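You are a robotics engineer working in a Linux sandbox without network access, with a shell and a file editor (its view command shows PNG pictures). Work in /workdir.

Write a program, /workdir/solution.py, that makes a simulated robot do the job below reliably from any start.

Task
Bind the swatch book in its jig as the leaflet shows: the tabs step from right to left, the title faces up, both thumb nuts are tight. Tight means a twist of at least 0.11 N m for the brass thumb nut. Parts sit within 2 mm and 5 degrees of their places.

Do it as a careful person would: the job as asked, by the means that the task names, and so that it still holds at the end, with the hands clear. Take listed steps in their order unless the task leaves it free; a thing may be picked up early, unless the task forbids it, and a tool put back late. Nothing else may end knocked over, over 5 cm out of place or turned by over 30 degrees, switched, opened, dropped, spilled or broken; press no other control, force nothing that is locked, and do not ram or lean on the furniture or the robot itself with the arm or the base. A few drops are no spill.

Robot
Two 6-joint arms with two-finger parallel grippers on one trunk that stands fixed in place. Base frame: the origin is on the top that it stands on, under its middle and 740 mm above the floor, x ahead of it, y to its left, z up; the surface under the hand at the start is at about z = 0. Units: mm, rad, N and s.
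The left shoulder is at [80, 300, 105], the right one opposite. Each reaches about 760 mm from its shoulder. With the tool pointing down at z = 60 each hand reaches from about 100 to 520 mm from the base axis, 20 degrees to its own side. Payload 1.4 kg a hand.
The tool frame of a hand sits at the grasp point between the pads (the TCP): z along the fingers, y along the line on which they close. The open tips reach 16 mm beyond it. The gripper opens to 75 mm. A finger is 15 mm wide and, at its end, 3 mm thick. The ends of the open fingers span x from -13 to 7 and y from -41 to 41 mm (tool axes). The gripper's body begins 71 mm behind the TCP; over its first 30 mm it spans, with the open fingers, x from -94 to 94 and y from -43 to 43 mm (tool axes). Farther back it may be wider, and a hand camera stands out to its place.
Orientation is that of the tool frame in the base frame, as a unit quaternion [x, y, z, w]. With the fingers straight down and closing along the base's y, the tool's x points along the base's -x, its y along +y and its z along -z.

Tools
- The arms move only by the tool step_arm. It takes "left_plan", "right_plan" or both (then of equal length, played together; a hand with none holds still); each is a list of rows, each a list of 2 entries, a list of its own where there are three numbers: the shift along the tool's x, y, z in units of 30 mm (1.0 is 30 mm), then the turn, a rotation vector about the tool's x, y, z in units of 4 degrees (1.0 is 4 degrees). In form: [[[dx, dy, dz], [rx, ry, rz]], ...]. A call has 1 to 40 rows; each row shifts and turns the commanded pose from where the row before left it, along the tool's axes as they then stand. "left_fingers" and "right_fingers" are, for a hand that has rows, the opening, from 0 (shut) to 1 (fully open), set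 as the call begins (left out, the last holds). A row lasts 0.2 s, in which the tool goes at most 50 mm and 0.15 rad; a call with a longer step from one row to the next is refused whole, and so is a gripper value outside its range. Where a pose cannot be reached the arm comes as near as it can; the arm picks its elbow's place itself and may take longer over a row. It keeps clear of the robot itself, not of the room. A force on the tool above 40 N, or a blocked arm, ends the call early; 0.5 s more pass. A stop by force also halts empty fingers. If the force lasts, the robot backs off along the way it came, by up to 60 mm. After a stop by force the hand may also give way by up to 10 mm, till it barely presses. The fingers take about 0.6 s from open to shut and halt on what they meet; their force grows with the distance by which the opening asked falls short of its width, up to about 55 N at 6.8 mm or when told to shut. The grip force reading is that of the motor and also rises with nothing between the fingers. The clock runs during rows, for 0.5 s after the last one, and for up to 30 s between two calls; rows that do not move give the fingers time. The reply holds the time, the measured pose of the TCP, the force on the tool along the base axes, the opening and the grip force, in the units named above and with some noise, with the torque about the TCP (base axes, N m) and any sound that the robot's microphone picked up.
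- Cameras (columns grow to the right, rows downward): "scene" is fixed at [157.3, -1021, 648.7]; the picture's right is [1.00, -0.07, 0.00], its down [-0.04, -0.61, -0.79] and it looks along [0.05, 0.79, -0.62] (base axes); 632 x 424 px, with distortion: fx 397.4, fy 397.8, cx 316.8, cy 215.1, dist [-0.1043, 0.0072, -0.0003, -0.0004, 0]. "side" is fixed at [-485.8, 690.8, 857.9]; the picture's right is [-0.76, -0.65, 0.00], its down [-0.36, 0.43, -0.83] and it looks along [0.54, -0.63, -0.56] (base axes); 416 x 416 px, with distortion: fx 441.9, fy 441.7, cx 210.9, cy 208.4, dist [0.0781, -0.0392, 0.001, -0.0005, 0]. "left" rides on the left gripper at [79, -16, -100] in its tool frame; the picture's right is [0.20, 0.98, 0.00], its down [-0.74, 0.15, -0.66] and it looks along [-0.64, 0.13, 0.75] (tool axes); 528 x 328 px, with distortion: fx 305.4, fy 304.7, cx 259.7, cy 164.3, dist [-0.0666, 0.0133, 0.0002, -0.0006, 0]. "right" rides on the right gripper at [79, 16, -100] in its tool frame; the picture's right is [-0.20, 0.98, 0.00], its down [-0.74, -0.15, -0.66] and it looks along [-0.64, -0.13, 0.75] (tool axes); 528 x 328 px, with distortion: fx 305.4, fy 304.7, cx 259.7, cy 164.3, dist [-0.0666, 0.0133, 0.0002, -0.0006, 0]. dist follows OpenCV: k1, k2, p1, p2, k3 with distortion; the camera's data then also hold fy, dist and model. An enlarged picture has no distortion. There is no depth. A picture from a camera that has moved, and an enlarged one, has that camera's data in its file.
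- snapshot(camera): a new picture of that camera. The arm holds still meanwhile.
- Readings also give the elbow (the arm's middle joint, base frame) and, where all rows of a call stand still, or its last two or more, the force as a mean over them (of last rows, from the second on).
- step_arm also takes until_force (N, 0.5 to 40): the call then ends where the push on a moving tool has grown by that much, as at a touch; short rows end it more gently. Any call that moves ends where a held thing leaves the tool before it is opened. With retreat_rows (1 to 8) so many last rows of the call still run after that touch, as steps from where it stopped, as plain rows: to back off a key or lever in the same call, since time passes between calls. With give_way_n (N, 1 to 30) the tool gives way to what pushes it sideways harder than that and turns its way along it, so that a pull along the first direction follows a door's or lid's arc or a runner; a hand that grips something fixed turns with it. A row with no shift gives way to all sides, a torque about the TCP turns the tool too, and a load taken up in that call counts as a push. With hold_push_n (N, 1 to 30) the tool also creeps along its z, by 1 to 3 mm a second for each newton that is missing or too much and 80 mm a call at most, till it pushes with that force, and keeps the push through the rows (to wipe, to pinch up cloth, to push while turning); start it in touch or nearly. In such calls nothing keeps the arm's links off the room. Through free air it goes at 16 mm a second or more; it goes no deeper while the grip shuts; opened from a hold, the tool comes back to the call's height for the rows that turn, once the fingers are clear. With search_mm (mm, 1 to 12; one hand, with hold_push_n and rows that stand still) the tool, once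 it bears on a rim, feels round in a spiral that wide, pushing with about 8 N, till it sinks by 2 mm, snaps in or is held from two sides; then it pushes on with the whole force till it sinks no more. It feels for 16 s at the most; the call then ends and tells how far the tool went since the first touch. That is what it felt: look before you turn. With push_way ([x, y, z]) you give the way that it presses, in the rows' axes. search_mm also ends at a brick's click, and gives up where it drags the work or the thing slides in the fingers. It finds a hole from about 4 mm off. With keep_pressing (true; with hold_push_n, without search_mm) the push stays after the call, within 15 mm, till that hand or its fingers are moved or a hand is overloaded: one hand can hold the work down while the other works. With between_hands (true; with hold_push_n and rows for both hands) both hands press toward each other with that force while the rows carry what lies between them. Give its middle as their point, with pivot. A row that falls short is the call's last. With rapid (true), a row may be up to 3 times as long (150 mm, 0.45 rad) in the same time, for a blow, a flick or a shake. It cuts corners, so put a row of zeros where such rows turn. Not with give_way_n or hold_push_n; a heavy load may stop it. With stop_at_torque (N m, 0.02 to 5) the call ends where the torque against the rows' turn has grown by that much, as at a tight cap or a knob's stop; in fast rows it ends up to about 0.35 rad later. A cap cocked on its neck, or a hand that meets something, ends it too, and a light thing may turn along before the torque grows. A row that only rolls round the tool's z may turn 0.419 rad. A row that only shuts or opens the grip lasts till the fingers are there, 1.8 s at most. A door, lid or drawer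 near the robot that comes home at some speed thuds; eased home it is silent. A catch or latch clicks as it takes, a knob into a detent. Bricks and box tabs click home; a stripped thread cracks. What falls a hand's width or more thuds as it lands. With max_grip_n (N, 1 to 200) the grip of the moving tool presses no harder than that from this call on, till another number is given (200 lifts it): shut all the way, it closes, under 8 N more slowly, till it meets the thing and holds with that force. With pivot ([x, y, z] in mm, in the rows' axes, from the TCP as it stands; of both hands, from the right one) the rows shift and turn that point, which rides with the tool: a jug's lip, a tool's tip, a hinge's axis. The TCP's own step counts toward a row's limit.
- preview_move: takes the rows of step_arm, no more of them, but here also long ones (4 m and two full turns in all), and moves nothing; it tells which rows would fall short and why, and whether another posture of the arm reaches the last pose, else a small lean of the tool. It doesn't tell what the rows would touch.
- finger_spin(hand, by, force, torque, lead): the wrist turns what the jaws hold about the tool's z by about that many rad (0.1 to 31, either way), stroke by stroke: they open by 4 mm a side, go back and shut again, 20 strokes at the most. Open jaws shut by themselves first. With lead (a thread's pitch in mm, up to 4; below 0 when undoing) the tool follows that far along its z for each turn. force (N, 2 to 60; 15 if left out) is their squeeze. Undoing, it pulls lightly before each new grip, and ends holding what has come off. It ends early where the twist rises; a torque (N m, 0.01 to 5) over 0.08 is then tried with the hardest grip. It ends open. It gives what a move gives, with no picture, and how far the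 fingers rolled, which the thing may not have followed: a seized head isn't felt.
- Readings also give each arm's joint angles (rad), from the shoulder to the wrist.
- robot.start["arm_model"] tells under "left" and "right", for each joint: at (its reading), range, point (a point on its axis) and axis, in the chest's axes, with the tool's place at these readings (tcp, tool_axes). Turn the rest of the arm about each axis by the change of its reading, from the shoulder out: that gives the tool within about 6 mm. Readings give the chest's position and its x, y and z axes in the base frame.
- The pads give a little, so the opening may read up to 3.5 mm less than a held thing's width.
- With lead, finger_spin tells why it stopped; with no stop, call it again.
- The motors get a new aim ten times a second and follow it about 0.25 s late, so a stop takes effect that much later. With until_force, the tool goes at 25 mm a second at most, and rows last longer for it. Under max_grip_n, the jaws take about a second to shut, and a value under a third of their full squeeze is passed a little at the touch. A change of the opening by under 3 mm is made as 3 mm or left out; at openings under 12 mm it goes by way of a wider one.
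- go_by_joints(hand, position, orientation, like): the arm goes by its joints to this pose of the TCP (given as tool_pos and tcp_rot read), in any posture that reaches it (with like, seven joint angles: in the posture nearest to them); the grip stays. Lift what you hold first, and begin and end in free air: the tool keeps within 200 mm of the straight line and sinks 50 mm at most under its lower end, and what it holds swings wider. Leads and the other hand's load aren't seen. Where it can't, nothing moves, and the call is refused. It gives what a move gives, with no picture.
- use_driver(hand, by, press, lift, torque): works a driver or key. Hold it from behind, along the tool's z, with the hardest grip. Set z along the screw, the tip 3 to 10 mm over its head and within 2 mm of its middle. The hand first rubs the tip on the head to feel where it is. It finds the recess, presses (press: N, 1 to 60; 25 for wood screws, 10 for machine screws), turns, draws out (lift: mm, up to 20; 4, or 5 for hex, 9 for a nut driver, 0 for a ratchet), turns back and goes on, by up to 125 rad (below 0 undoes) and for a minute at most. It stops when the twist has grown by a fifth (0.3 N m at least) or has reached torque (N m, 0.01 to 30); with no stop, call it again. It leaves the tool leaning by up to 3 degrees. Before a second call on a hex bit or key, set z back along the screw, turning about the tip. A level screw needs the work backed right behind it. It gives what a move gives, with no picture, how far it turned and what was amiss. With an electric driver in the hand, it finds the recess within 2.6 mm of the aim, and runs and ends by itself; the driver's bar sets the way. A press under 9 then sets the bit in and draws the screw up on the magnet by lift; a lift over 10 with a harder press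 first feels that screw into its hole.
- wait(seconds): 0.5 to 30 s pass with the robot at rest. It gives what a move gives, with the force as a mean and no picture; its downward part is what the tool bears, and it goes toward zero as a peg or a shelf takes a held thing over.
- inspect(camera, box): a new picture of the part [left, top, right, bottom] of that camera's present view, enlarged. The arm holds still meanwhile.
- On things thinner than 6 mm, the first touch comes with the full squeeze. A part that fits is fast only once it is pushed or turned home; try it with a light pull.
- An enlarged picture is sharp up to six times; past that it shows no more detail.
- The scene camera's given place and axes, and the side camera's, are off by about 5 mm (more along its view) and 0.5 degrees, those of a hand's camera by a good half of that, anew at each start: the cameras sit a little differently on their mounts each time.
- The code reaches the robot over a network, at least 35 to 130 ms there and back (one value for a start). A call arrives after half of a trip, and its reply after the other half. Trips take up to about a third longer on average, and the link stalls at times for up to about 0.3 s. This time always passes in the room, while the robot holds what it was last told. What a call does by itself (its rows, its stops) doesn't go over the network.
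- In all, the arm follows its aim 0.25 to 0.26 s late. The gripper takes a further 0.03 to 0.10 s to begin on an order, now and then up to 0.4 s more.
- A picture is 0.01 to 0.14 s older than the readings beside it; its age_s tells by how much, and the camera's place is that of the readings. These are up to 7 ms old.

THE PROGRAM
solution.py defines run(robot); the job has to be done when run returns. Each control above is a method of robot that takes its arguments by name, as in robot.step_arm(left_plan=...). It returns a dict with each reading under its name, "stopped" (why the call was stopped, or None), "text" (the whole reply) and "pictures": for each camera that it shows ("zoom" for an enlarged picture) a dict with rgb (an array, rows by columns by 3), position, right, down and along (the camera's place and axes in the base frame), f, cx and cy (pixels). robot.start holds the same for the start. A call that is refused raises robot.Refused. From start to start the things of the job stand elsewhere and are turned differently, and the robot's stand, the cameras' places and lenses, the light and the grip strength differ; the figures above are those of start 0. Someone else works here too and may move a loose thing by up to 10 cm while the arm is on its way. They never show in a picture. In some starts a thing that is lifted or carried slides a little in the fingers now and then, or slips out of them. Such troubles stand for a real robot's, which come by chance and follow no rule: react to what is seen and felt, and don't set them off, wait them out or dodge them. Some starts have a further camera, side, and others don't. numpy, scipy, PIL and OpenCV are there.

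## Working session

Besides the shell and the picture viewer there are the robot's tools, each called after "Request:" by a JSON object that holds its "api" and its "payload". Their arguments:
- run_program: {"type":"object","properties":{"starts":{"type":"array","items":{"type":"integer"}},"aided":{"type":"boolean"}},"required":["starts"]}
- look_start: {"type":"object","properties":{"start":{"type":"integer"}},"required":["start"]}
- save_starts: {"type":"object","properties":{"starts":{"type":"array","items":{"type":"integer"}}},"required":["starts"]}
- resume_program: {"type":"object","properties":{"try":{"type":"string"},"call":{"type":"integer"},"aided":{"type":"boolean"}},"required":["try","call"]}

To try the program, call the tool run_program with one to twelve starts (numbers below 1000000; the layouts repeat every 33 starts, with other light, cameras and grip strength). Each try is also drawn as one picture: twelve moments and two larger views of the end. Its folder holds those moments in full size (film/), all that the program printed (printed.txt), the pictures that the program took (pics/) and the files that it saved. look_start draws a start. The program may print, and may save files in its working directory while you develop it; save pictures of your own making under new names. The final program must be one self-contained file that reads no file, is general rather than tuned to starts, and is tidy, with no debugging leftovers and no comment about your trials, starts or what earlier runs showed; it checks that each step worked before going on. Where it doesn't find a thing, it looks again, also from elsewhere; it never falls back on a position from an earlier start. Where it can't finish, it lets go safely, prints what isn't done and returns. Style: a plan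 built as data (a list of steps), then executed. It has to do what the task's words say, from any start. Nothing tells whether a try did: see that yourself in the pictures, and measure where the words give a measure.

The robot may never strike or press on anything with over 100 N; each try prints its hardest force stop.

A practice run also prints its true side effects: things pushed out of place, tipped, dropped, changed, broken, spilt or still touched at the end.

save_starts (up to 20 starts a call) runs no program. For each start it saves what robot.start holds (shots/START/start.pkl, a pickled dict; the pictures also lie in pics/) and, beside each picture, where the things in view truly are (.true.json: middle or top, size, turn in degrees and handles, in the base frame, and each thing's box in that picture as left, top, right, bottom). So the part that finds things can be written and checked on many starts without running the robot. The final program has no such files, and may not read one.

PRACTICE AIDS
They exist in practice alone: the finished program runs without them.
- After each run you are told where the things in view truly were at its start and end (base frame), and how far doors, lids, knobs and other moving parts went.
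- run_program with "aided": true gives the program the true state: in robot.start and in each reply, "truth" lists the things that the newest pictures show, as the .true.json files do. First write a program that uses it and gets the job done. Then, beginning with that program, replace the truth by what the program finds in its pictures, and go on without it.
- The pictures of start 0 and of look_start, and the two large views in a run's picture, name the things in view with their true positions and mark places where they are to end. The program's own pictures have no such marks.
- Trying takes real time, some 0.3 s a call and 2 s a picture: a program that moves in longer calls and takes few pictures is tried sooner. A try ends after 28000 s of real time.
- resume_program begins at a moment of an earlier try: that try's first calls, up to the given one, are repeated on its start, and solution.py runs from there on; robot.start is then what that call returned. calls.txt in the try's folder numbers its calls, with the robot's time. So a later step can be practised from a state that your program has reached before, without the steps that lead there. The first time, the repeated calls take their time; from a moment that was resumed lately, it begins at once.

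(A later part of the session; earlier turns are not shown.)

```bash
cd /workdir && cat src/p5.py src/p6.py
```

```text
# ---------------------------------------------------------------- the survey

def surveying(bearing, hand):
    """A posture in which the camera looks straight down from high up, clear of the fingers to one side."""
    return np.array([bearing, -0.1, 1.62, 1.45, 1.57 + 0.7 * hand, -1.57 * hand])


LOOKOUTS = {'right': [surveying(bearing, 1) for bearing in (-1.0, -0.6, -0.2, 0.2, 0.6, 1.0, 1.4)]
            + [surveying(bearing, -1) for bearing in (0.5, 0.15)],
            'left': [surveying(bearing, 1) for bearing in (-0.2, 0.2, 0.6, 1.0, 1.4)]
            + [surveying(bearing, -1) for bearing in (0.5, 0.15)]}
OTHER_LOOKOUTS = np.array([(0, 0, 0, 0, 0, 0), (-0.2, 0.15, -0.25, 0, 0, 0), (-0.1, -0.15, 0.1, 0, 0, 0)])
TUCKED = np.array([0.0, 1.55, 1.45, 1.57, 0.0])
PARKED = np.array([-0.7, -0.3, 1.9, 1.45, 1.57, 0.0])


def around(step, count=1):
    grid = step * np.arange(-count, count + 1)
    return [shift(x, y) for x in grid for y in grid]


class Workplace:
    """The arms, the things, and what is known of their places."""

    def __init__(self, robot, parts):
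        self.robot, self.parts = robot, parts
        self.arms = [Arm(robot, side) for side in ('right', 'left')]
        self.jig = Thing('jig', 'jig', np.array([230.0, 90.0, 8.0]), jig_outline([]))
        self.posts = Thing('posts', 'posts', np.array([85.0, 5.0, POST_TOP]), posts_outline)
        self.things = [self.jig] + parts
        self.map = Map(self.arms, self.things + [self.posts])
        self.bare = np.zeros(TABLE.shape[:2], bool)
        self.extent = [arm.chain.foot for arm in self.arms]
        self.surveys = 0

    def raise_arm(self, arm, posture, **options):
        """Take an arm up from the table to a posture."""
        path = [posture]
        if arm.tool[2, 3] < 170:
            path = [arm.overhead(arm.tool, 110), np.r_[arm.q[0], TUCKED], posture]
        arm.go(path, **options)

    def park(self, arm):
        if not arm.parked:
            self.raise_arm(arm, PARKED)
            arm.parked = True

    def engage(self, arm):
        """Clear the way for one arm."""
        for other in self.arms:
            if other is not arm:
                self.park(other)

    def look_from(self, arm, posture):
        self.engage(arm)
        self.raise_arm(arm, posture, gap=0)

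    def survey(self):
        """Look over the table from above, each time from other places, and put all loose things on the map."""
        change = OTHER_LOOKOUTS[self.surveys % len(OTHER_LOOKOUTS)]
        self.surveys += 1
        for part in self.parts:
            if part.loose:
                part.place = None
        views = []
        for arm in self.arms:
            for posture in LOOKOUTS[arm.side]:
                self.look_from(arm, posture + change)
                views.append(arm.look())
                self.sight_oblongs(views[-1])
        for view in views:
            if any(thing.place is None and not thing.round for thing in self.things):
                self.sight_oblongs(view)
        self.bare = np.any([bare_table(view) for view in views], 0)
        pickle.dump([(v.arm.side, v.q, v.image.astype(np.uint8), v.hidden) for v in views], open('sv%d.pkl' % self.surveys, 'wb'))  # DEBUG
        for kind in ('nut', 'washer'):
            self.sight_rounds(views, [part for part in self.parts if part.kind == kind])
        dbg('SURVEY', [(t.name[:6], None if t.place is None else np.round(offset(t.place) * D6)[[0, 1, 2, 5]].astype(int).tolist()) for t in self.things])  # DEBUG
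        for thing in self.things:
            if thing.place is not None:
                self.extent += list(carry(thing.place, box_corners(-thing.size / 2, thing.size / 2))[:, :2])

    def search(self, part):
        """Look for a part from above, first where it went missing."""
        def distance(lookout):
            arm, posture = lookout
            return apart(arm.tool_at(posture) @ arm.mount, part.missed_at)

        lookouts = [(arm, posture + change) for arm in self.arms for posture in LOOKOUTS[arm.side] for change in OTHER_LOOKOUTS]
        for arm, posture in sorted(lookouts, key=distance)[:4]:
            self.look_from(arm, posture)
            if self.sight_part(arm.look(), part):
                return

    def sight_part(self, view, part):
        if part.round:
            self.sight_rounds([view], [other for other in self.parts if other.kind == part.kind])
        else:
            self.sight_oblongs(view)
        return part.place is not None

    def free_spots(self, part):
        """Poses on the bare table, amid the work, in which a part and the fingers have room; and a cost for each."""
        bare = self.bare.copy()
        for other in self.things:
            if other.place is not None and other is not part:
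                bare &= ~other.covers(TABLE, 6)
        space = 2 * cv2.distanceTransform(np.pad(bare, 1).astype(np.uint8), cv2.DIST_L2, 5)[1:-1, 1:-1]
        hull = cv2.convexHull(np.array(self.extent, np.float32))
        spots = np.array([shift(x, y, 0, yaw) for x, y, _ in TABLE[::8, ::8][space[::8, ::8] > 44]
                          if cv2.pointPolygonTest(hull, (x, y), True) > 45
                          for yaw in ([0] if part.round else np.arange(0, 360, 15) * DEG)]).reshape(-1, 4, 4)
        room = np.full(len(spots), 70.0)
        for along in [0] if part.round else (-48, -24, 0, 24, 48):
            cells = np.round(((spots @ (along, 0, 0, 1))[:, :2] - TABLE[0, 0, :2]) / 2).astype(int)
            room = np.minimum(room, space[tuple(np.clip(cells, 0, np.array(bare.shape) - 1).T)])
        return spots[room > 44], (70 - room[room > 44]) / 8

    def guess(self, view, place, outline, reaches, start=None):
        """Fit an outline about a place where nothing is on the map yet."""
        return fit_outline(view, inv(view.camera) @ place, outline, reaches,
                           self.map.doubt(view, place) + variances(*ANYWHERE), start)

    def sight(self, view, thing, seen):
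        """Correct the map by a thing's pose in the camera's frame, or put the thing there."""
        place = view.camera @ seen
        fit = None if thing.place is None else self.map.measure(view, thing, (2, 1), [inv(thing.place) @ place])
        if fit is None or fit.share < 0.7 or surprise(fit) > 40:
            place = levelled(place, thing.support)
            check = self.guess(view, place, thing.outline, (2, 1), seen)
            if check.share < 0.75 or not (thing.loose or thing.place is None):
                return False
            self.map.put(thing, place, ANYWHERE if thing.loose else (40, 40, 0.1, 0.001, 0.001, 0.2))
            fit = self.map.measure(view, thing, (2, 1), [inv(place) @ view.camera @ check.place])
        self.map.learn(view, thing, fit)
        return True

    def sight_oblongs(self, view):
        """Find the jig and the loose boards that a view shows, and tell which."""
        boards = [part for part in self.parts if part.kind == 'board']
        seen = []
        for width, height, outline, least in ((56, 0, self.jig.outline, 150), (BOARD[1], SLAT_TOP, plain_outline, 80)):
            for places in oblong_guesses(view, width):
                if any(thing.covers(places[0][:3, 3]) for thing in seen):
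                    continue
                fit = max((self.guess(view, shift(z=height) @ place, outline, (8, 4, 2, 1)) for place in places),
                          key=lambda fit: fit.count)
                if fit.share > 0.78 and fit.count > least:
                    thing = recognise(view, fit.place, boards) if outline is plain_outline else self.jig
                    if thing and (thing.loose or thing is self.jig) and self.sight(view, thing, fit.place):
                        seen.append(thing)
        return seen

    def sight_rounds(self, views, parts):
        """Find those of the washers, or of the nuts, that have no place; an enlarged picture confirms each."""
        def is_known(view, place):
            point = view.pixels(place[:3, 3])
            return any(np.linalg.norm(view.pixels(part.place[:3, 3]) - point) < 16 * view.focal[0] / view.camera[2, 3]
                       for part in parts if part.place is not None)

        if all(part.place is not None for part in parts):
            return
        outline = parts[0].outline
        fits = [(view, self.guess(view, place, outline, (3, 1.5))) for view in views for place in round_guesses(view, parts[0].kind)]
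        for view, fit in sorted(fits, key=lambda pair: -pair[1].share * pair[1].count):
            wanted = next((part for part in parts if part.place is None), None)
            place = levelled(view.camera @ fit.place)
            if wanted and fit.share > 0.78 and not is_known(view, place):
                if np.abs(view.arm.q - view.q).max() > 0.01 or view.arm.parked:
                    self.look_from(view.arm, view.q)
                close = view.arm.zoom(place[:3, 3], 80)
                fit = max((self.guess(close, place @ start, outline, (3, 1.5, 1)) for start in around(4)), key=lambda fit: fit.count)
                dbg('round', wanted.name, place[:3, 3], fit.share, fit.count, (close.camera @ fit.place)[:3, 3])  # DEBUG
                centre = (close.camera @ fit.place)[:3, 3]
                on_book = self.jig.place is not None and self.jig.covers(centre)
                if fit.share > 0.75 and -25 < centre[2] < (75 if on_book else 30):
                    self.sight(close, wanted, fit.place)

    def track(self, view, thing, step, least, count=1):
        """Look for a thing within some steps of where the map has it, and correct the map if it is there."""
        fit = self.map.measure(view, thing, (step, max(step / 2, 1), 0.8), around(step, count))
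        good = fit.share > least and fit.count > 15 and surprise(fit) < 40
        dbg('  track', thing.name, fit.change * D6, '%.2f' % fit.share, fit.count, 's%.0f' % surprise(fit), 'sd', np.sqrt(np.diag(fit.prior))[:3], np.sqrt(np.diag(fit.spread))[:3], good)  # DEBUG
        pic(thing.name, view, [(fit.place, thing.outline, G_ if good else R_)])  # DEBUG
        if good:
            self.map.learn(view, thing, fit)
        return good


# ---------------------------------------------------------------- choosing arm, grip and way

Hold = namedtuple('Hold', 'arm grip cost')
Route = namedtuple('Route', 'arm grip spot')
Sweep = namedtuple('Sweep', 'grip first last')
FINGERS_DOWN = pose(np.diag([1.0, -1.0, -1.0]), (0, 0, FINGER_END))
HAND_CORNERS = np.array([(x, side * y, z) for x, y, z in ((3, 40, 10), (-8, 60, -55), (-72, 50, -50), (-65, 45, 16)) for side in (-1, 1)])
MAST = ((25, 0, 0), (-130, 0, 300), 54)
RELAY_COST = 10.0
TWISTS = np.linspace(-1.85, 1.85, 21)


def fingers(x=0.0, yaw=0.0, tilt=0.0, roll=0.0):
    """The tool's pose in a part's frame with the fingertips level with its underside."""
    lift = 6.5 * abs(np.sin(tilt)) - BOARD[1] / 2 * abs(np.sin(roll))
    return shift(x, 0, lift, yaw) @ pose(turn([roll, 0, 0]) @ turn([0, tilt, 0]), (0, 0, 0)) @ FINGERS_DOWN


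def grips_of(part):
    """The ways to hold a part, each with a cost."""
    if part.round:
        sites = [(0, yaw, 0, 2 * abs(yaw)) for yaw in (0, -0.75, 0.75)]
    else:
        sites = [(x, yaw, roll, abs(x * np.cos(yaw) - 14) / 30 + (x / 45) ** 2 + 30 * abs(roll))
                 for x in (-60, -42, -25, -13, 13, 25, 42, 60) if part.tab is None or abs(x - part.tab) > 22
                 for yaw in (0, np.pi) for roll in ((0, -0.23, 0.23) if abs(x) in (25, 60) else (0,))]
    return [(fingers(x, yaw, tilt, roll), cost + 6 * abs(tilt) + 12 * tilt ** 2)
            for x, yaw, roll, cost in sites for tilt in np.array([-16, -8, 0, 8, 16, 24, 33, 43]) * DEG]


def is_plain(grip):
    """Whether a grip is steady and central enough to bring a part on the posts with."""
    return abs(carry(grip, (0, 0, FINGER_END))[0]) < 34 and abs(grip[2, 1]) < 0.12 and abs(grip[2, 0]) < 0.48


def stance(arm, part, places):
    """A part's poses as an arm is to take them: a round part counts as facing the arm's foot."""
    if not part.round:
        return places
    places = np.array(places)
    x = unit(np.concatenate([arm.chain.foot - places[..., :2, 3], 0 * places[..., :1, 3]], -1))
    places[..., :3, :3] = np.stack([x, np.cross((0, 0, 1), x), x * 0 + (0, 0, 1)], -1)
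    return places


def clearance(arm, tools):
    """About how far the hand is from the mast, and from its arm's own base and foot plate."""
    x, y = arm.chain.foot
    corners = np.vstack([HAND_CORNERS, arm.given_mount[:3, 3] * (1.17, 1.3, 0.92)])
    points = corners @ np.swapaxes(tools[..., :3, :3], -1, -2) + tools[..., None, :3, 3]
    least = np.inf
    for start, end, radius in (MAST, ((x, y, 0), (x, y, 112), 73), ((x, y - 73, -30), (x, y + 73, -30), 62)):
        way = np.subtract(end, start)
        along = np.clip((points - start) @ way / (way @ way), 0, 1)
        least = np.minimum(least, np.linalg.norm(points - start - along[..., None] * way, axis=-1).min(-1) - radius)
    return least


def effort(arm, tools):
    """How awkward poses of the tool, and those a little higher, are for an arm; infinite if it cannot take them."""
    room, clear = np.inf, clearance(arm, tools)
    for rise in (0, 25):
        q = arm.solve(shift(z=rise) @ tools)
        room = np.minimum(room, np.minimum(arm.chain.slack(q), np.nan_to_num(q[..., 2] - 0.42)))
    cost = 0.25 / np.maximum(room, 0.06) + 12 * np.exp(-clear / 14)
    for place in arm.blocked:
        cost = cost + 12 * np.exp(-np.square((tools - place) / (0.5, 0.5, 0.3, 50)).sum((-1, -2)))
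    return np.where((room > 0.06) & (clear > 0), cost, np.inf)


def can_twist(arm, nut, place, grip, twists):
    """By which of these angles the fingers can be turned about a nut, the way that tightens it."""
    tools = np.array([stance(arm, nut, place) @ shift(yaw=-twist) @ grip for twist in twists])
    return effort(arm, tools) < 8


def plan_sweep(arm, nut, place):
    """The grip on a nut that allows the longest strokes, and the angles at which they begin and end."""
    sweeps = []
    for tilt in np.array([0, -8, 8, -16, 16]) * DEG:
        grip = shift(z=4.5) @ fingers(tilt=tilt)
        ends = np.flatnonzero(np.diff(np.r_[0, can_twist(arm, nut, place, grip, TWISTS), 0])).reshape(-1, 2)
        sweeps += [Sweep(grip, TWISTS[first], TWISTS[last - 1]) for first, last in ends if last - first > 4]
    if not sweeps:
        raise Trouble(f'there is no room to turn the {nut.name}')
    return max(sweeps, key=lambda sweep: sweep.last - sweep.first - 3 * abs(sweep.grip[2, 0]))


def delivery_cost(hold, part, goal):
    """What it costs to take a part down the posts to its goal, and to give a nut its first turn there."""
    if not is_plain(hold.grip):
        return np.inf
    places = np.array([goal, levelled(goal, POST_TOP), levelled(goal @ shift(y=0 if part.round else CLOSE_ASIDES[0]), POST_TOP)])
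    cost = hold.cost + 25 * hold.grip[2, 0] ** 2 + effort(hold.arm, stance(hold.arm, part, places) @ hold.grip).max()
    if part.kind == 'nut':
        cost += 20 * (1 - np.cumprod(can_twist(hold.arm, part, places[1], hold.grip, TWISTS[10:])).mean())
    return cost


def plan_route(arms, part, goal, spots, spot_costs, present=None):
    """The arm and grip to pick a part with, and the spot to set it down at if that grip cannot take it to the goal.

    present: the hold in which the part already is.
    """
    def costs(hold, places):
        return hold.cost + effort(hold.arm, stance(hold.arm, part, places) @ hold.grip)

    def handiest(holds, values):
        order = [k for k in np.argsort(values) if np.isfinite(values[k])]
        kinds = [(holds[k].arm, holds[k].grip[0, 0] > 0) for k in order]
        return [k for rank, k in enumerate(order) if kinds[:rank].count(kinds[rank]) < 4]

    holds = [Hold(arm, grip, cost) for arm in arms for grip, cost in grips_of(part)]
    level = np.array([abs(hold.grip[2, 1]) < 0.01 for hold in holds])
    if present:
        holds, level, first = holds + [present], np.r_[level, False], np.r_[np.full(len(holds), np.inf), 0]
    else:
        first = np.where(level | (part.place[2, 3] > 9), [costs(hold, part.place) for hold in holds], np.inf)
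    direct = np.array([delivery_cost(hold, part, goal) for hold in holds])
    chosen = sorted({k for values in (first, direct, first + direct, [hold.cost for hold in holds]) for k in handiest(holds, values)})
    holds, level, first, direct = [holds[k] for k in chosen], level[chosen], first[chosen], direct[chosen]
    at_spots, remaining = np.array([costs(hold, spots) for hold in holds]), direct
    for _ in range(2):
        onward = (at_spots + remaining[:, None])[level].min(0)
        by_spots = at_spots - [[hold.cost] for hold in holds] + spot_costs + RELAY_COST + onward
        remaining = np.minimum(direct, by_spots.min(1, initial=np.inf))
    best = (first + remaining).argmin()
    if np.isinf(first[best] + remaining[best]):
        raise Trouble(f'no arm can bring the {part.name} to the jig')
    return Route(*holds[best][:2], None if direct[best] <= remaining[best] else spots[by_spots[best].argmin()])
```

```bash
cd /workdir && cat src/p7.py src/p8.py
```

```text
# ---------------------------------------------------------------- handling the parts

THREAD_LENGTH = 4.5
NUT_OPENING = 44
PRESS = np.array([0, 0, 1.5])
TWIST = 0.16
MOST_TURNING = 75


class Binder(Workplace):
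    """Brings the parts to the jig. While a part is in the hand, grip is the tool's pose in the part's frame."""

    def __init__(self, robot, parts):
        super().__init__(robot, parts)
        self.arm = self.part = self.grip = None
        self.stack = []

    def look_at(self, part, place):
        return self.arm.zoom(place[:3, 3], 62) if part.round else self.arm.look()

    def find(self, part, route):
        """Go over a part with open fingers and see where exactly it lies."""
        arm = self.arm = route.arm
        self.engage(arm)
        self.map.loosen(part, (1, 1, 0.1, 0.001, 0.001, 0.01))
        arm.travel(shift(z=45) @ stance(arm, part, part.place) @ route.grip, gap=part.size[1] + 18)
        view = arm.zoom(part.place[:3, 3], 90) if part.round else arm.look()
        if not (self.track(view, part, 5, 0.75) or self.track(view, part, 6, 0.8, 3)):
            part.lose(part.place)
            self.sight_part(arm.look(), part)
            raise Trouble(f'the {part.name} is not where it was')

    def pick(self, part, route):
        def over(height):
            return shift(z=height) @ stance(arm, part, part.place) @ route.grip

        arm = self.arm
        for _ in range(3):
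            arm.settle(over(10))
            if not self.track(self.look_at(part, part.place), part, 2, 0.7):
                raise Trouble(f'the {part.name} is not clear to see')
            if apart(arm.tool, over(10)) < 1.5:
                break
        on_table = part.place[2, 3] < 3
        depth = -3.5 if part.kind == 'nut' else 1.5 if on_table else 1.0 if part.kind == 'board' else -0.7
        arm.sink(over(-depth), give=3)
        dbg('  down', (inv(over(0)) @ arm.tool)[:3, 3], arm.reply[arm.side + '_ft_force'], part.place[:3, 3])  # DEBUG
        grip = route.grip @ shift(*(inv(over(0)) @ arm.tool)[:3, 3] * (1, 0, 1))
        arm.grip(0)
        dbg('  gap', arm.gap)  # DEBUG
        if abs(arm.gap - part.size[1] + 1.3) > 2.4:
            arm.grip(part.size[1] + 18)
            raise Trouble(f'the fingers missed the {part.name}')
        self.part, self.grip = part, grip
        arm.rise(25)

    @property
    def held(self):
        """The pose in the room of the part in the hand."""
        return self.arm.tool @ inv(self.grip)

    def check_hold(self):
        """See how the part sits in the fingers. Gives the view, with the part masked."""
        arm, part = self.arm, self.part
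        if arm.gap < part.size[1] - 5:
            raise Trouble(f'the {part.name} has left the fingers')
        view = self.look_at(part, self.held)
        expected, doubt = inv(self.grip @ arm.mount), variances(2, 0.5, 1.5, 0.02, 0.06, 0.02)
        fit = fit_outline(view, expected, part.outline, (1.5, 0.7, 0.5), doubt)
        if fit.share < 0.8:
            rolls = {0.0, round(self.grip[2, 1] * np.sign(self.grip[1, 1]), 1)}
            starts = [expected @ nudge([x, 0, z, roll, tilt, 0])
                      for x in (-6, -3, 0, 3, 6) for z in (-2, 0, 2) for roll in rolls for tilt in (-0.15, 0, 0.15)]
            fit = max((fit_outline(view, expected, part.outline, (3, 1.5, 0.7), 9 * doubt, start) for start in starts),
                      key=lambda fit: fit.count - 0.1 * surprise(fit))
        dbg('  hold', fit.change * D6, '%.2f' % fit.share, fit.count, arm.gap)  # DEBUG
        if fit.share < 0.85 or np.abs(fit.change[:3]).max() > 2: pic('hold', view, [(fit.place, part.outline, G_)])  # DEBUG
        if fit.share < 0.65:
            raise Trouble(f'the {part.name} does not show in the fingers')
        self.grip = inv(arm.mount @ fit.place)
        return self.without_part(view)

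    def without_part(self, view):
        view.hide([carry(inv(self.grip @ self.arm.mount), solid) for solid in self.part.solids()], 0.8)
        return view

    def let_go(self):
        """Open the fingers and lift them off the part, which stays where it is."""
        arm, part = self.arm, self.part
        self.map.put(part, self.held, (3, 3, 3, 0.04, 0.04, 0.04))
        arm.grip(part.size[1] + 10)
        self.part = None
        arm.rise(30)

    def set_down(self, spot):
        arm, part = self.arm, self.part
        target = stance(arm, part, spot) @ self.grip
        arm.travel(shift(z=18) @ target)
        arm.sink(shift(z=-12) @ target)
        dbg('  set', (inv(target) @ arm.tool)[:3, 3], arm.reply[arm.side + '_ft_force'])  # DEBUG
        self.let_go()
        self.map.put(part, levelled(part.place, 0), (4, 4, 0.3, 0.003, 0.003, 0.04))

    def seat_pose(self, place, height):
        """The tool's pose that holds the part over a place, with its underside at that height."""
        return stance(self.arm, self.part, levelled(place, height)) @ self.grip

    def misalignment(self, seat):
        """How far the holes of the part in the hand are from the axes of their posts."""
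        holes = np.zeros((1, 3)) if self.part.round else HOLES
        return (carry(self.held, holes) - carry(self.posts.place @ seat, holes))[:, :2]

    def see_book(self, step, least, count=1):
        """Take the hand's bearings from the jig or, with a round part, from the front cover."""
        view = self.check_hold()
        if self.part.round:
            return self.track(self.without_part(self.arm.look()), self.stack[-1], step, least, count)
        return self.track(view, self.jig, step, least, count)

    def see_post(self, post, step, count):
        return self.track(self.without_part(self.arm.zoom(carry(self.posts.place, post), 62)), self.posts, step, 0.8, count)

    def lookout(self, place, asides, height):
        """The handiest pose of the tool, aside from the part's place, in which the camera sees a post past the part."""
        if self.part.round:
            return self.seat_pose(place, POST_TOP + 28)
        facing = np.sign(self.grip[0, 0])
        aheads = facing * (POSTS[:, 0] - carry(self.grip, (0, 0, FINGER_END))[0])
        options = [(self.seat_pose(place @ shift(along, aside), POST_TOP + height), abs(along) / 15 + 5 * rank)
                   for along in facing * (aheads - np.clip(aheads, 24, 34)) for rank, aside in enumerate(asides)]
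        return min(options, key=lambda option: effort(self.arm, option[0]) + option[1])[0]

    def approach(self, seat):
        """Bring the part to the book and find the posts, first from well aside and then from close by."""
        arm = self.arm
        arm.travel(self.lookout(self.jig.place @ seat, WIDE_ASIDES, 18))
        book_seen = self.see_book(4, 0.7, 2)
        if not book_seen:
            self.map.loosen(arm, [0.008] * 6 + [3, 3, 3])
            book_seen = self.see_book(4, 0.62, 4)
        self.map.put(self.posts, self.jig.place, (2, 2, 0.3, 0.002, 0.002, 0.012))
        ahead = seat if self.part.round else inv(self.jig.place) @ arm.tool @ shift(x=30)
        near, far = sorted(POSTS, key=lambda post: abs(post[0] - ahead[0, 3]))
        if not self.part.round and self.see_post(near, 2, 1 if book_seen else 4):
            self.see_post(far, 1.5, 1)
        arm.settle(self.lookout(self.posts.place @ seat, CLOSE_ASIDES, 5))
        if not (self.see_post(near, 1.5, 1) or self.see_post(near, 2, 3) or book_seen and not self.part.round):
            raise Trouble('the posts are not clear to see')

    def align(self, seat):
        """Hold the part just over the posts, in line with them."""
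        arm = self.arm
        for count in range(12):
            arm.settle(self.seat_pose(self.posts.place @ seat, POST_TOP + 3))
            allowed = 0.6 + 0.04 * count
            dbg('  settle', self.misalignment(seat).ravel(), self.held[2, 3])  # DEBUG
            if np.linalg.norm(self.misalignment(seat), axis=1).max() < allowed + 0.2:
                self.see_book(1.5, 0.7, 0)
                dbg('  seen', self.misalignment(seat).ravel(), self.held[2, 3])  # DEBUG
                if np.linalg.norm(self.misalignment(seat), axis=1).max() < allowed:
                    return

    def lower(self, height, give=4.0):
        """Lower the part straight till its underside is at that height; tell if it got there."""
        return self.arm.sink(shift(z=height - self.held[2, 3]) @ self.arm.tool, give)

    def locate(self, part):
        """Make sure that the jig and a part are on the map."""
        if part.place is None and part.missed_at is not None:
            self.search(part)
        if part.place is None or self.jig.place is None:
            self.survey()
        if part.place is None or self.jig.place is None:
            raise Trouble(f'the {part.name if part.place is None else "jig"} is not to be seen')

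    def is_on_posts(self, part, seat):
        miss = inv(self.jig.place @ seat) @ part.place
        return apart(miss, np.eye(4)) < 6 and miss[2, 3] < 8 and lean_of(miss) < 6 * DEG and (part.round or abs(yaw_of(miss)) < 5 * DEG)

    def bring(self, part, seat):
        """Get a part into a hand that can take it to its seat, by way of the table where that is needed.

        The hand stays empty if the part turns out to be on the posts already.
        """
        for _ in range(5):
            self.locate(part)
            present = self.part and Hold(self.arm, self.grip, 0.0)
            route = plan_route(self.arms, part, self.jig.place @ seat, *self.free_spots(part), present)
            dbg('route', part.name, offset(part.place) * D6, route.arm.side, gripstr(route.grip), None if route.spot is None else offset(route.spot)[[0, 1, 5]] * D6[[0, 1, 5]], 't', route.arm.reply['time_s'])  # DEBUG
            if not present:
                self.find(part, route)
                if self.is_on_posts(part, seat):
                    return
                self.pick(part, route)
            if route.spot is None:
                return
            self.check_hold()
            self.set_down(route.spot)
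        raise Trouble(f'the {part.name} cannot be brought to the jig')

    def set_on_posts(self, seat, depth):
        """Get the part in the hand over the posts' ends, and so many mm down on them."""
        for count, bias in enumerate((0, 0, 1, -1)):
            self.approach(seat)
            self.align(seat @ shift(x=bias))
            self.lower(POST_TOP - 7)
            self.check_hold()
            dbg('  on posts', self.misalignment(seat).ravel(), self.held[2, 3], lean_of(self.held) / DEG, self.arm.reply[self.arm.side + '_ft_force'])  # DEBUG
            if self.held[2, 3] < POST_TOP - depth + 0.2 * count and lean_of(self.held) < (3 + count) * DEG:
                return
            self.arm.rise(14, speed=6)
        raise Trouble(f'the {self.part.name} does not go on the posts')

    def check_seated(self, part, seat):
        """Make sure that a part which the fingers have left lies on its seat."""
        part.loose = False
        for step in (1.5, 3):
            self.map.put(part, self.jig.place @ seat, (1.5, 1.5, 1, 0.01, 0.01, 0.015))
            if self.track(self.look_at(part, part.place), part, step, 0.6):
                dbg('  seated', offset(inv(self.jig.place @ seat) @ part.place) * D6)  # DEBUG
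                return
            self.arm.rise(20)
            self.map.loosen(self.arm, [0.004] * 6 + [2, 2, 2])
        part.lose(part.place)
        raise Trouble(f'the {part.name} does not show on the posts')

    def thread(self, part, seat):
        """Bring a board or a washer down over the posts and leave it on the stack."""
        self.bring(part, seat)
        if self.part:
            self.set_on_posts(seat, 3)
            tips = min(0, carry(self.grip, [(6, 0, FINGER_END), (-7, 0, FINGER_END)])[:, 2].min())
            height = seat[2, 3] - tips + 2
            self.lower(height, give=8)
            dbg('  rel', self.misalignment(seat).ravel(), self.held[2, 3] - height, self.arm.reply[self.arm.side + '_ft_force'])  # DEBUG
            if self.held[2, 3] > height + 7:
                raise Trouble(f'the {part.name} sticks on the posts')
            self.let_go()
        self.check_seated(part, seat)
        if part.kind == 'board':
            self.stack.append(part)
            self.jig.outline = jig_outline([board.tab for board in self.stack])

    def orbit(self, nut, grip, start, end, step=0.11):
        """Joint readings that swing the fingers about a nut's axis.

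        Each end is the nut's position and an angle, which grows as the nut is tightened.
        """
        rows = np.linspace(start, end, int(abs(end[3] - start[3]) / step) + 3)
        return self.arm.solve(np.array([stance(self.arm, nut, shift(*row[:3])) @ shift(yaw=-row[3]) @ grip for row in rows]))

    def orbit_point(self, nut, grip):
        """The position and angle of the orbit that the fingers are on now."""
        centre = self.arm.tool @ inv(grip)
        return np.r_[centre[:3, 3], -yaw_of(inv(stance(self.arm, nut, centre)) @ centre)]

    def find_nut(self, nut):
        """The position of a nut on its post as the hand sees it now, which varies a little with the wrist's turn."""
        for step in (2.5, 5):
            view = self.arm.zoom(nut.place[:3, 3], 62)
            expected, doubt = inv(view.camera) @ nut.place, variances(3, 3, 0.5, 0.02, 0.02, 0.01)
            fit = max((fit_outline(view, expected, nut.outline, (step, 1.5, 0.8), doubt, expected @ start) for start in around(step)),
                      key=lambda fit: fit.count - 0.1 * surprise(fit))
            dbg('  nut', fit.change * D6, '%.2f' % fit.share, fit.count); pic('nut', view, [(fit.place, nut.outline, G_)])  # DEBUG
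            if fit.share > 0.7:
                nut.place = levelled(view.camera @ fit.place)
                return nut.place[:3, 3]
        raise Trouble(f'the {nut.name} does not show on its post')

    def start_thread(self, nut, seat):
        """Set a nut on its post and turn it in far enough to stay there."""
        self.bring(nut, seat)
        if self.part:
            self.set_on_posts(seat, 1.7)
            centre = np.r_[(self.posts.place @ seat)[:2, 3], self.held[2, 3]]
            twist = TWISTS[10:][np.cumprod(can_twist(self.arm, nut, shift(*centre), self.grip, TWISTS[11:])).sum()]
            self.arm.go(self.orbit(nut, self.grip, np.r_[centre, 0], np.r_[centre - PRESS, twist])[1:], free=False)
            self.let_go()
        self.check_seated(nut, shift(z=THREAD_LENGTH) @ seat)

    def stroke(self, nut, sweep, near, far, gently):
        """Grip a nut and turn it till the stroke ends or the twist rises; tell if the twist rose."""
        arm = self.arm
        arm.grip(0)
        try:
            if abs(arm.gap - nut.size[1] + 1.3) > 2.4:
                raise Trouble(f'the fingers missed the {nut.name}')
            end = np.r_[near - PRESS, min(sweep.first + 0.9, sweep.last)] if gently else np.r_[far - PRESS, sweep.last]
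            arm.go(self.orbit(nut, sweep.grip, np.r_[near, sweep.first], end, 0.04 if gently else 0.11)[1:], free=False, stop_at_torque=TWIST)
        except Stopped:
            if arm.gap < nut.size[1] - 5:
                raise
            return True
        finally:
            dbg('  stroke', gently, self.orbit_point(nut, sweep.grip) - np.r_[far, 0], None if arm.command is None else (arm.command - arm.q) * 100, arm.reply[arm.side + '_ft_force'], arm.reply[arm.side + '_wrist_torque'], arm.gap, arm.reply[arm.side + '_grasp_force'], 't', arm.reply['time_s'])  # DEBUG
            arm.grip(NUT_OPENING)
        return False

    def tighten(self, nut, seat):
        """Run a nut down stroke by stroke, till it sits on its washer and resists a second, gentle try as well."""
        arm = self.arm
        self.engage(arm)
        sweep = grip, first, last = plan_sweep(arm, nut, self.jig.place @ seat)
        dbg('sweep', gripstr(grip), first, last)  # DEBUG
        twist = np.clip(self.orbit_point(nut, grip)[3], first, last)
        arm.travel(stance(arm, nut, levelled(shift(z=25) @ nut.place)) @ shift(yaw=-twist) @ grip, gap=NUT_OPENING)
        near = far = self.find_nut(nut)
        resisted = False
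        for _ in range(int(MOST_TURNING / (last - first))):
            arm.synchronise()
            arm.go(self.orbit(nut, grip, self.orbit_point(nut, grip), np.r_[near, first])[1:], free=False)
            near = self.find_nut(nut)
            far = np.r_[far[:2], near[2]]
            for _ in range(3):
                arm.line_up(self.orbit(nut, grip, np.r_[near, first], np.r_[far, last]))
                dbg('  line', self.orbit_point(nut, grip)[:3] - near, (arm.command - arm.q) * 100, 'z', near[2], 'sag', arm.sag * 100, 'fr', arm.friction * 100)  # DEBUG
                if np.linalg.norm(self.orbit_point(nut, grip)[:3] - near) < 2:
                    break
            before, resisted = resisted, self.stroke(nut, sweep, near, far, resisted)
            if before and resisted:
                break
            if not before and not resisted:
                far = self.find_nut(nut)
        height = self.find_nut(nut)[2]
        arm.rise(30)
        dbg('  nut height', height, resisted)  # DEBUG
        if not resisted or height > seat[2, 3] + 2.2:
            raise Trouble(f'the {nut.name} does not come tight on its washer')

    def screw(self, nut, seat):
        """Screw a nut on its post and tighten it."""
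        if nut.loose:
            self.start_thread(nut, seat)
        else:
            self.check_seated(nut, shift(z=nut.place[2, 3] - seat[2, 3]) @ seat)
        self.tighten(nut, seat)

    def recover(self):
        """After trouble, lift the hand clear and take note of a part that has left it."""
        arm, part = self.arm, self.part
        if part and arm.gap < part.size[1] - 5:
            part.lose(self.held)
            self.part = None
        if arm and arm.tool[2, 3] < POST_TOP + 35:
            arm.rise(POST_TOP + 40 - arm.tool[2, 3], speed=8)

    def put_back(self):
        """Lay the part in the hand on the handiest free spot of the table."""
        spots, costs = self.free_spots(self.part)
        costs = costs + effort(self.arm, stance(self.arm, self.part, spots) @ self.grip)
        if not np.isfinite(costs).any():
            raise Trouble(f'there is no room for the {self.part.name}')
        self.set_down(spots[costs.argmin()])

    def calibrate(self):
        """Find where each hand's camera truly sits; where the fingertips don't stand out, try again elsewhere."""
        for arm in self.arms:
            found = arm.find_mount(arm.first_view)
            for posture in LOOKOUTS[arm.side][1:]:
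                if not found:
                    self.engage(arm)
                    self.raise_arm(arm, posture, gap=60)
                    found = arm.find_mount(View(self.robot.snapshot(camera=arm.side)['pictures'][arm.side], arm))
            dbg('mount', found, offset(inv(arm.given_mount) @ arm.mount) * D6)  # DEBUG

# ---------------------------------------------------------------- the plan

Step = namedtuple('Step', 'part action seat')
ATTEMPTS = 8
COLOURS = ['black', 'purple', 'blue', 'teal', 'green', 'yellow', 'orange', 'red', 'white']


def make_plan():
    """The leaflet's steps: each part, what is done with it, and its seat in the jig's frame."""
    tabs = [(4 - k) * TAB_PITCH for k in range(len(COLOURS))]
    boards = [Thing(f'{colour} board', 'board', BOARD, board_outline(tab), tab) for colour, tab in zip(COLOURS, tabs)]
    boards.append(Thing('front cover', 'board', BOARD, board_outline(None)))
    top = layer(len(boards))
    plan = [Step(board, Binder.thread, shift(0, 6, layer(k))) for k, board in enumerate(boards)]
    for kind, size, outline, action, z in (('washer', WASHER, washer_outline, Binder.thread, top),
                                           ('nut', NUT, nut_outline, Binder.screw, top + WASHER[2])):
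        plan += [Step(Thing(f'{which} {kind}', kind, size, outline), action, shift(*post[:2], z))
                 for which, post in zip(('first', 'second'), POSTS)]
    return plan


def carry_out(binder, step):
    """Do a step, with fresh attempts after trouble; tell if it is done."""
    for attempt in range(ATTEMPTS):
        try:
            if attempt:
                binder.recover()
            if attempt % 2 == 0 and binder.part:
                binder.put_back()
            checkpoint(binder, step.part.name)  # DEBUG
            step.action(binder, step.part, step.seat)
            return True
        except (Trouble, binder.robot.Refused) as trouble:
            print(f'{step.part.name}, attempt {attempt + 1}: {trouble}')
            dbg('TROUBLE', step.part.name, attempt, trouble)  # DEBUG
            binder.robot.snapshot(camera='scene'); checkpoint(binder, 'trouble')  # DEBUG
    return False


def withdraw(binder):
    """Empty the hand and take both arms clear of the work."""
    actions = [binder.recover, lambda: binder.part and binder.put_back()] + [lambda arm=arm: binder.park(arm) for arm in binder.arms]
    for action in actions:
        try:
            action()
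        except (Trouble, binder.robot.Refused) as trouble:
            print(f'While withdrawing: {trouble}')


def run(robot):
    robot = Counted(robot); pickle.dump(robot.start, open('start.pkl', 'wb'))  # DEBUG
    plan = make_plan()
    binder = Binder(robot, [step.part for step in plan])
    binder.calibrate()
    execute(binder, plan)


def execute(binder, plan):
    while plan and carry_out(binder, plan[0]):
        plan.pop(0)
    withdraw(binder)
    print('Not done: ' + ', '.join(step.part.name for step in plan) if plan else 'The book is bound.')
```

```bash
cd /workdir && cat src/dbg.py src/e20.py mk.sh plantest.py lays.py; ls runs | tail -15
```

```text
import pickle, time
np.set_printoptions(precision=2,suppress=True,linewidth=200)
D6=np.array([1,1,1,1/DEG,1/DEG,1/DEG])
G_,R_=(0,255,0),(0,0,255)
LOG=open('log.txt','w'); NPIC=[0]
def dbg(*a):
    print(NPIC[0],*[round(float(x),2) if isinstance(x,(float,np.floating)) else x for x in a],file=LOG); LOG.flush()
def pic(name,view,items,s=1.5):
    im=cv2.resize(view.image[...,::-1].astype(np.uint8),None,fx=s,fy=s,interpolation=cv2.INTER_CUBIC)
    for place,outline,c in items:
        uv=view.project(carry(place,outline(inv(place)[:3,3])[:,:3]))
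        for u in uv[view.shows(uv)]: cv2.circle(im,tuple(np.round(((u+.5)*s-.5)*16).astype(int)),14,c,-1,cv2.LINE_AA,4)
    cv2.imwrite('d%03d_%s.jpg'%(NPIC[0],name.replace(' ','')),im); NPIC[0]+=1
def gripstr(g):
    return 'x%.0f yaw%.0f tilt%.0f roll%.0f'%(carry(g,(0,0,16))[0],yaw_of(g)/DEG,-np.arcsin(g[2,0])/DEG,np.arcsin(g[2,1])/DEG)
class Counted:
    def __init__(s,robot,n=0): s._r=robot; s.n=n; s.start=robot.start; s.Refused=robot.Refused
    def __getattr__(s,k):
        f=getattr(s._r,k)
        def call(**a):
            s.n+=1; return f(**a)
        return call
AF='blocked errors sag friction way command mount parked q gap reply'.split()
def checkpoint(W,tag):
    st=dict(arms=[{k:getattr(a,k) for k in AF} for a in W.arms],things=[(t.place,t.loose,t.missed_at) for t in W.things],spread=W.map.spread,
            stack=len(W.stack),post=W.posts.place,w={k:getattr(W,k) for k in 'bare extent surveys grip'.split()},arm=W.arms.index(W.arm) if W.arm else None,part=W.things.index(W.part) if W.part else None,n=W.robot.n,tag=tag)
    for a in st['arms']: a['reply']={k:v for k,v in a['reply'].items() if k!='pictures'}
    pickle.dump(st,open('ck_%d.pkl'%W.robot.n,'wb')); dbg('CK',tag,'call',W.robot.n,'t',max(a.reply['time_s'] for a in W.arms))
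def restore(robot,plan,folder,n):
    st=pickle.load(open('/workdir/runs/%s/ck_%d.pkl'%(folder,n),'rb'))
    robot=Counted(robot,n); robot.start=pickle.load(open('/workdir/runs/%s/start.pkl'%folder,'rb')); pickle.dump(robot.start,open('start.pkl','wb'))
    W=Binder(robot,[s.part for s in plan])
    for a,d in zip(W.arms,st['arms']): a.__dict__.update(d)
    for t,p in zip(W.things,st['things']): t.place,t.loose,t.missed_at=(*p,None)[:3]
    W.map.spread=st['spread']; W.__dict__.update(st['w']); W.map.last_seen_from={a:a.q for a in W.arms}
    W.arm=None if st['arm'] is None else W.arms[st['arm']]; W.part=None if st['part'] is None else W.things[st['part']]
    W.stack=W.parts[:st.get('stack',10)]; W.jig.outline=jig_outline([b.tab for b in W.stack]); W.posts.place=st.get('post')
    if len(W.map.spread)<114: W.map.spread=np.pad(W.map.spread,(0,6))
    return W
def run(robot):
    plan=make_plan(); W=restore(robot,plan,'024_start0',562); A=W.arm
    for t in W.parts[:12]: t.loose=False
    execute(W,plan[12:])
cd /workdir/src; cat p1.py p2.py p3.py p4.py p5.py p6.py p7.py p8.py dbg.py $1 > ../solution.py; python3 -m py_compile ../solution.py
import pickle,numpy as np,sys,os,time,shutil
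shutil.copy('/workdir/solution.py','/tmp/sol.py')
sys.path[:0]=['/tmp','/workdir']; os.chdir('/tmp')
from sol import *
from lays import layout
class R: pass
for s in map(int,sys.argv[1:]):
    r=R(); r.start=pickle.load(open(f'/workdir/shots/{s}/start.pkl','rb')); plan=make_plan(); W=Binder(r,[p.part for p in plan]); L=layout(s)
    for p in W.parts:
        key={'washer':'silver','nut':'brass'}.get(p.kind,'brown' if p.tab is None else p.name.split()[0])
        c=[t for t in L if t['name'].startswith(key)]
        if c:
            t=c[-1 if p.name.startswith('second') else 0]; p.place=shift(*t['centre'][:2],p.support,t['yaw']*DEG)
    N={p.name.split()[0]:p.place for p in W.parts[:10]}
    rests=[N['black']@shift(-85,0),N['red']@shift(85,92)]
    y=(rests[0][1,3]+rests[1][1,3])/2; y=min((-220,-170,-120,-70,-20,30),key=lambda v:abs(v-y))
    W.jig.place={20:shift(342,-181,0,-np.pi/4),31:shift(164,-220,0,-np.pi/2)}.get(s,shift(264,y,0,-np.pi/2))
    W.bare[:]=True
    for P in rests: W.bare&=~(np.abs(carry(inv(P),TABLE)[...,:2])<(150,130)).all(-1)
    for x,y0,a,b in ((60,300,38,102),(60,-300,38,102),(0,0,45,45)): W.bare&=~(np.abs(TABLE[...,:2]-(x,y0))<(a,b)).all(-1)
    for t in W.things:
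        if t.place is not None: W.extent+=list(carry(t.place,box_corners(-t.size/2,t.size/2))[:,:2])
    out=[];t0=time.time()
    for st in plan:
        p=st.part; o=p.name[:3]+':'
        if p.place is None: continue
        for k in range(4):
            try: rt=plan_route(W.arms,p,W.jig.place@st.seat,*W.free_spots(p))
            except Trouble: o+='FAIL'; break
            g=rt.grip; to=W.jig.place@st.seat if rt.spot is None else rt.spot
            c=min(clearance(rt.arm,stance(rt.arm,p,P)@g) for P in (p.place,to)); x=carry(g,(0,0,16))[0]*np.sign(g[0,0]); tl=-np.arcsin(g[2,0])/DEG
            o+=rt.arm.side[0].upper()+('%d'%round(x) if not p.round and abs(x-13)>1 else '')+('t%d'%round(tl) if abs(tl)>1 else '')+('r' if abs(g[2,1])>.1 else '')+('c%d'%c if c<22 else '')
            p.place=to
            if rt.spot is None: break
        if p.kind=='nut' and 'FAIL' not in o:
            sw=plan_sweep(rt.arm,p,p.place)
            if sw.last-sw.first<3.6 or abs(sw.grip[2,0])>.01: o+='[%.1f %.1f t%.0f]'%(sw.first,sw.last,-np.arcsin(sw.grip[2,0])/DEG)
        out.append(o)
    print(s,round(W.jig.place[1,3]),' '.join(out),'%.0fs'%(time.time()-t0),flush=True)
import json,glob,numpy as np,pickle
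def layout(s):
    out=[]
    for f in sorted(glob.glob(f'/workdir/shots/{s}/pics/*.true.json')):
        for t in json.load(open(f))['things']:
            if not any(o['name']==t['name'] and np.hypot(*(np.array(o['centre'][:2])-t['centre'][:2]))<5 for o in out): out.append(t)
    return out
if __name__=='__main__':
    order='back black green white blue orange red purple yellow teal brown silver brass'.split()
    for s in range(33):
        L=layout(s); d=pickle.load(open(f'/workdir/shots/{s}/start.pkl','rb'))
        print(s,' '.join(f"{k[:3]}"+''.join("(%d,%d,%d)"%(*t['centre'][:2],t['yaw']) if k in('back','green','red') else "(%d,%d)"%tuple(t['centre'][:2]) for t in L if t['name'].startswith(k)) for k in order if k not in ('black','purple','blue','teal')), d['arm_model']['right']['point'][0][:2] if d['arm_model']['right']['point'][0][:2]!=[60,-300] else '')
032_start0
033_start12
033_start31
034_start33
034_start35
034_start37
034_start42
034_start44
034_start45
034_start49
034_start53
034_start54
034_start60
034_start62
034_start64
```

```bash
cd /workdir && for s in 37 49 42 62; do echo == $s; grep -E "TROUBLE|TEXT|route|SURVEY" runs/034_start$s/log.txt | cut -c1-420 | uniq | head -22; done
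```

```text
== 37
0 SURVEY [('jig', [267, -219, 0, -90]), ('black ', [251, -537, 12, 178]), ('purple', [181, 96, 12, 156]), ('blue b', [1044, -222, -10, -94]), ('teal b', [346, 23, 12, -23]), ('green ', [258, -442, 12, 175]), ('yellow', [216, 175, 12, 158]), ('orange', [432, -543, 12, -7]), ('red bo', [145, 17, 12, -26]), ('white ', None), ('front ', [381, 102, 12, -26]), ('first ', [376, -622, 12, 0]), ('second', [259, -36, 12, 0]), 
0 route black board [ 251.13 -536.63   11.55   -0.12   -0.61  177.7 ] right x13 yaw0 tilt-0 roll0 None t 138.8
11 route purple board [183.15  96.74  12.04   0.02  -0.02 155.79] right x13 yaw0 tilt-0 roll0 None t 201.2
21 TROUBLE blue board 0 no arm can bring the blue board to the jig
21 TROUBLE blue board 1 no arm can bring the blue board to the jig
21 TROUBLE blue board 2 no arm can bring the blue board to the jig
21 TROUBLE blue board 3 no arm can bring the blue board to the jig
21 TROUBLE blue board 4 no arm can bring the blue board to the jig
21 TROUBLE blue board 5 no arm can bring the blue board to the jig
21 TROUBLE blue board 6 no arm can bring the blue board to the jig
21 TROUBLE blue board 7 no arm can bring the blue board to the jig
== 49
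0 SURVEY [('jig', [258, -222, 0, -90]), ('black ', [169, -516, 12, 166]), ('purple', [233, 122, 12, 176]), ('blue b', [943, -251, 12, -105]), ('teal b', [414, 113, 12, -3]), ('green ', [193, -434, 12, 164]), ('yellow', [238, 209, 12, 178]), ('orange', [343, -566, 12, -18]), ('red bo', [228, 38, 12, -6]), ('white ', [145, -599, 12, -17]), ('front ', [419, 198, 12, -6]), ('first ', [265, -635, 12, 0]), ('second', [353,
0 route black board [ 169.32 -516.2    12.03   -0.     -0.02  166.13] right x13 yaw0 tilt-0 roll0 None t 105.0
12 route purple board [235.56 120.72  12.12  -0.01   0.   176.2 ] right x13 yaw0 tilt-0 roll0 None t 175.4
21 TROUBLE blue board 0 no arm can bring the blue board to the jig
21 TROUBLE blue board 1 no arm can bring the blue board to the jig
21 TROUBLE blue board 2 no arm can bring the blue board to the jig
21 TROUBLE blue board 3 no arm can bring the blue board to the jig
21 TROUBLE blue board 4 no arm can bring the blue board to the jig
21 TROUBLE blue board 5 no arm can bring the blue board to the jig
21 TROUBLE blue board 6 no arm can bring the blue board to the jig
21 TROUBLE blue board 7 no arm can bring the blue board to the jig
== 42
0 SURVEY [('jig', [264, -120, 0, -91]), ('black ', [254, -380, 12, -172]), ('purple', [252, 189, 12, -162]), ('blue b', [425, -274, 12, 7]), ('teal b', [423, 247, 12, 20]), ('green ', [245, -294, 12, -174]), ('yellow', [224, 271, 12, -160]), ('orange', [434, -361, 12, 4]), ('red bo', [279, 106, 12, 16]), ('white ', [262, -466, 12, 5]), ('front ', None), ('first ', [393, -455, 12, 0]), ('second', [403, 145, 12, 0]), (
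0 route black board [ 253.71 -380.23   12.1    -0.04   -0.02 -172.02] right x13 yaw0 tilt-0 roll0 None t 114.4
8 route purple board [ 252.29  188.77   12.01    0.02   -0.05 -161.57] right x13 yaw0 tilt16 roll0 None t 167.5
8 TROUBLE purple board 0 the right arm cannot reach that far
8 route purple board [ 252.29  188.77   12.01    0.02   -0.05 -161.57] right x13 yaw0 tilt16 roll0 None t 171.1
8 TROUBLE purple board 1 the right arm cannot reach that far
8 route purple board [ 252.29  188.77   12.01    0.02   -0.05 -161.57] right x13 yaw0 tilt16 roll0 None t 171.1
8 TROUBLE purple board 2 the right arm cannot reach that far
8 route purple board [ 252.29  188.77   12.01    0.02   -0.05 -161.57] right x13 yaw0 tilt16 roll0 None t 171.1
8 TROUBLE purple board 3 the right arm cannot reach that far
8 route purple board [ 252.29  188.77   12.01    0.02   -0.05 -161.57] right x13 yaw0 tilt16 roll0 None t 171.1
8 TROUBLE purple board 4 the right arm cannot reach that far
8 route purple board [ 252.29  188.77   12.01    0.02   -0.05 -161.57] right x13 yaw0 tilt16 roll0 None t 171.1
8 TROUBLE purple board 5 the right arm cannot reach that far
8 route purple board [ 252.29  188.77   12.01    0.02   -0.05 -161.57] right x13 yaw0 tilt16 roll0 None t 171.1
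8 TROUBLE purple board 6 the right arm cannot reach that far
8 route purple board [ 252.29  188.77   12.01    0.02   -0.05 -161.57] right x13 yaw0 tilt16 roll0 None t 171.1
8 TROUBLE purple board 7 the right arm cannot reach that far
== 62
0 SURVEY [('jig', [273, -119, 0, -89]), ('black ', [285, -444, 12, -180]), ('purple', [271, 185, 12, -164]), ('blue b', [469, -364, 12, -1]), ('teal b', [445, 236, 12, 17]), ('green ', [288, -358, 12, 178]), ('yellow', [247, 269, 12, -162]), ('orange', [466, -450, 12, -4]), ('red bo', [294, 100, 12, 14]), ('white ', [282, -530, 12, -3]), ('front ', [420, 318, 12, 14]), ('first ', [415, -535, 12, 0]), ('second', [420,
0 route black board [ 284.96 -443.79   12.      0.03   -0.01 -179.94] right x13 yaw0 tilt-0 roll0 None t 112.0
10 route purple board [ 271.68  184.26   12.01    0.02   -0.06 -164.2 ] right x13 yaw0 tilt24 roll0 None t 181.9
14 TROUBLE purple board 0 the fingers missed the purple board
14 route purple board [ 272.06  182.72   12.01   -0.02   -0.   -163.92] right x25 yaw0 tilt16 roll0 None t 213.6
14 TROUBLE purple board 1 the right arm cannot reach that far
14 route purple board [ 272.06  182.72   12.01   -0.02   -0.   -163.92] right x25 yaw0 tilt16 roll0 None t 213.6
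14 TROUBLE purple board 2 the right arm cannot reach that far
14 route purple board [ 272.06  182.72   12.01   -0.02   -0.   -163.92] right x25 yaw0 tilt16 roll0 None t 213.6
14 TROUBLE purple board 3 the right arm cannot reach that far
14 route purple board [ 272.06  182.72   12.01   -0.02   -0.   -163.92] right x25 yaw0 tilt16 roll0 None t 213.6
14 TROUBLE purple board 4 the right arm cannot reach that far
14 route purple board [ 272.06  182.72   12.01   -0.02   -0.   -163.92] right x25 yaw0 tilt16 roll0 None t 213.6
14 TROUBLE purple board 5 the right arm cannot reach that far
14 route purple board [ 272.06  182.72   12.01   -0.02   -0.   -163.92] right x25 yaw0 tilt16 roll0 None t 213.6
14 TROUBLE purple board 6 the right arm cannot reach that far
14 route purple board [ 272.06  182.72   12.01   -0.02   -0.   -163.92] right x25 yaw0 tilt16 roll0 None t 213.6
14 TROUBLE purple board 7 the right arm cannot reach that far
```

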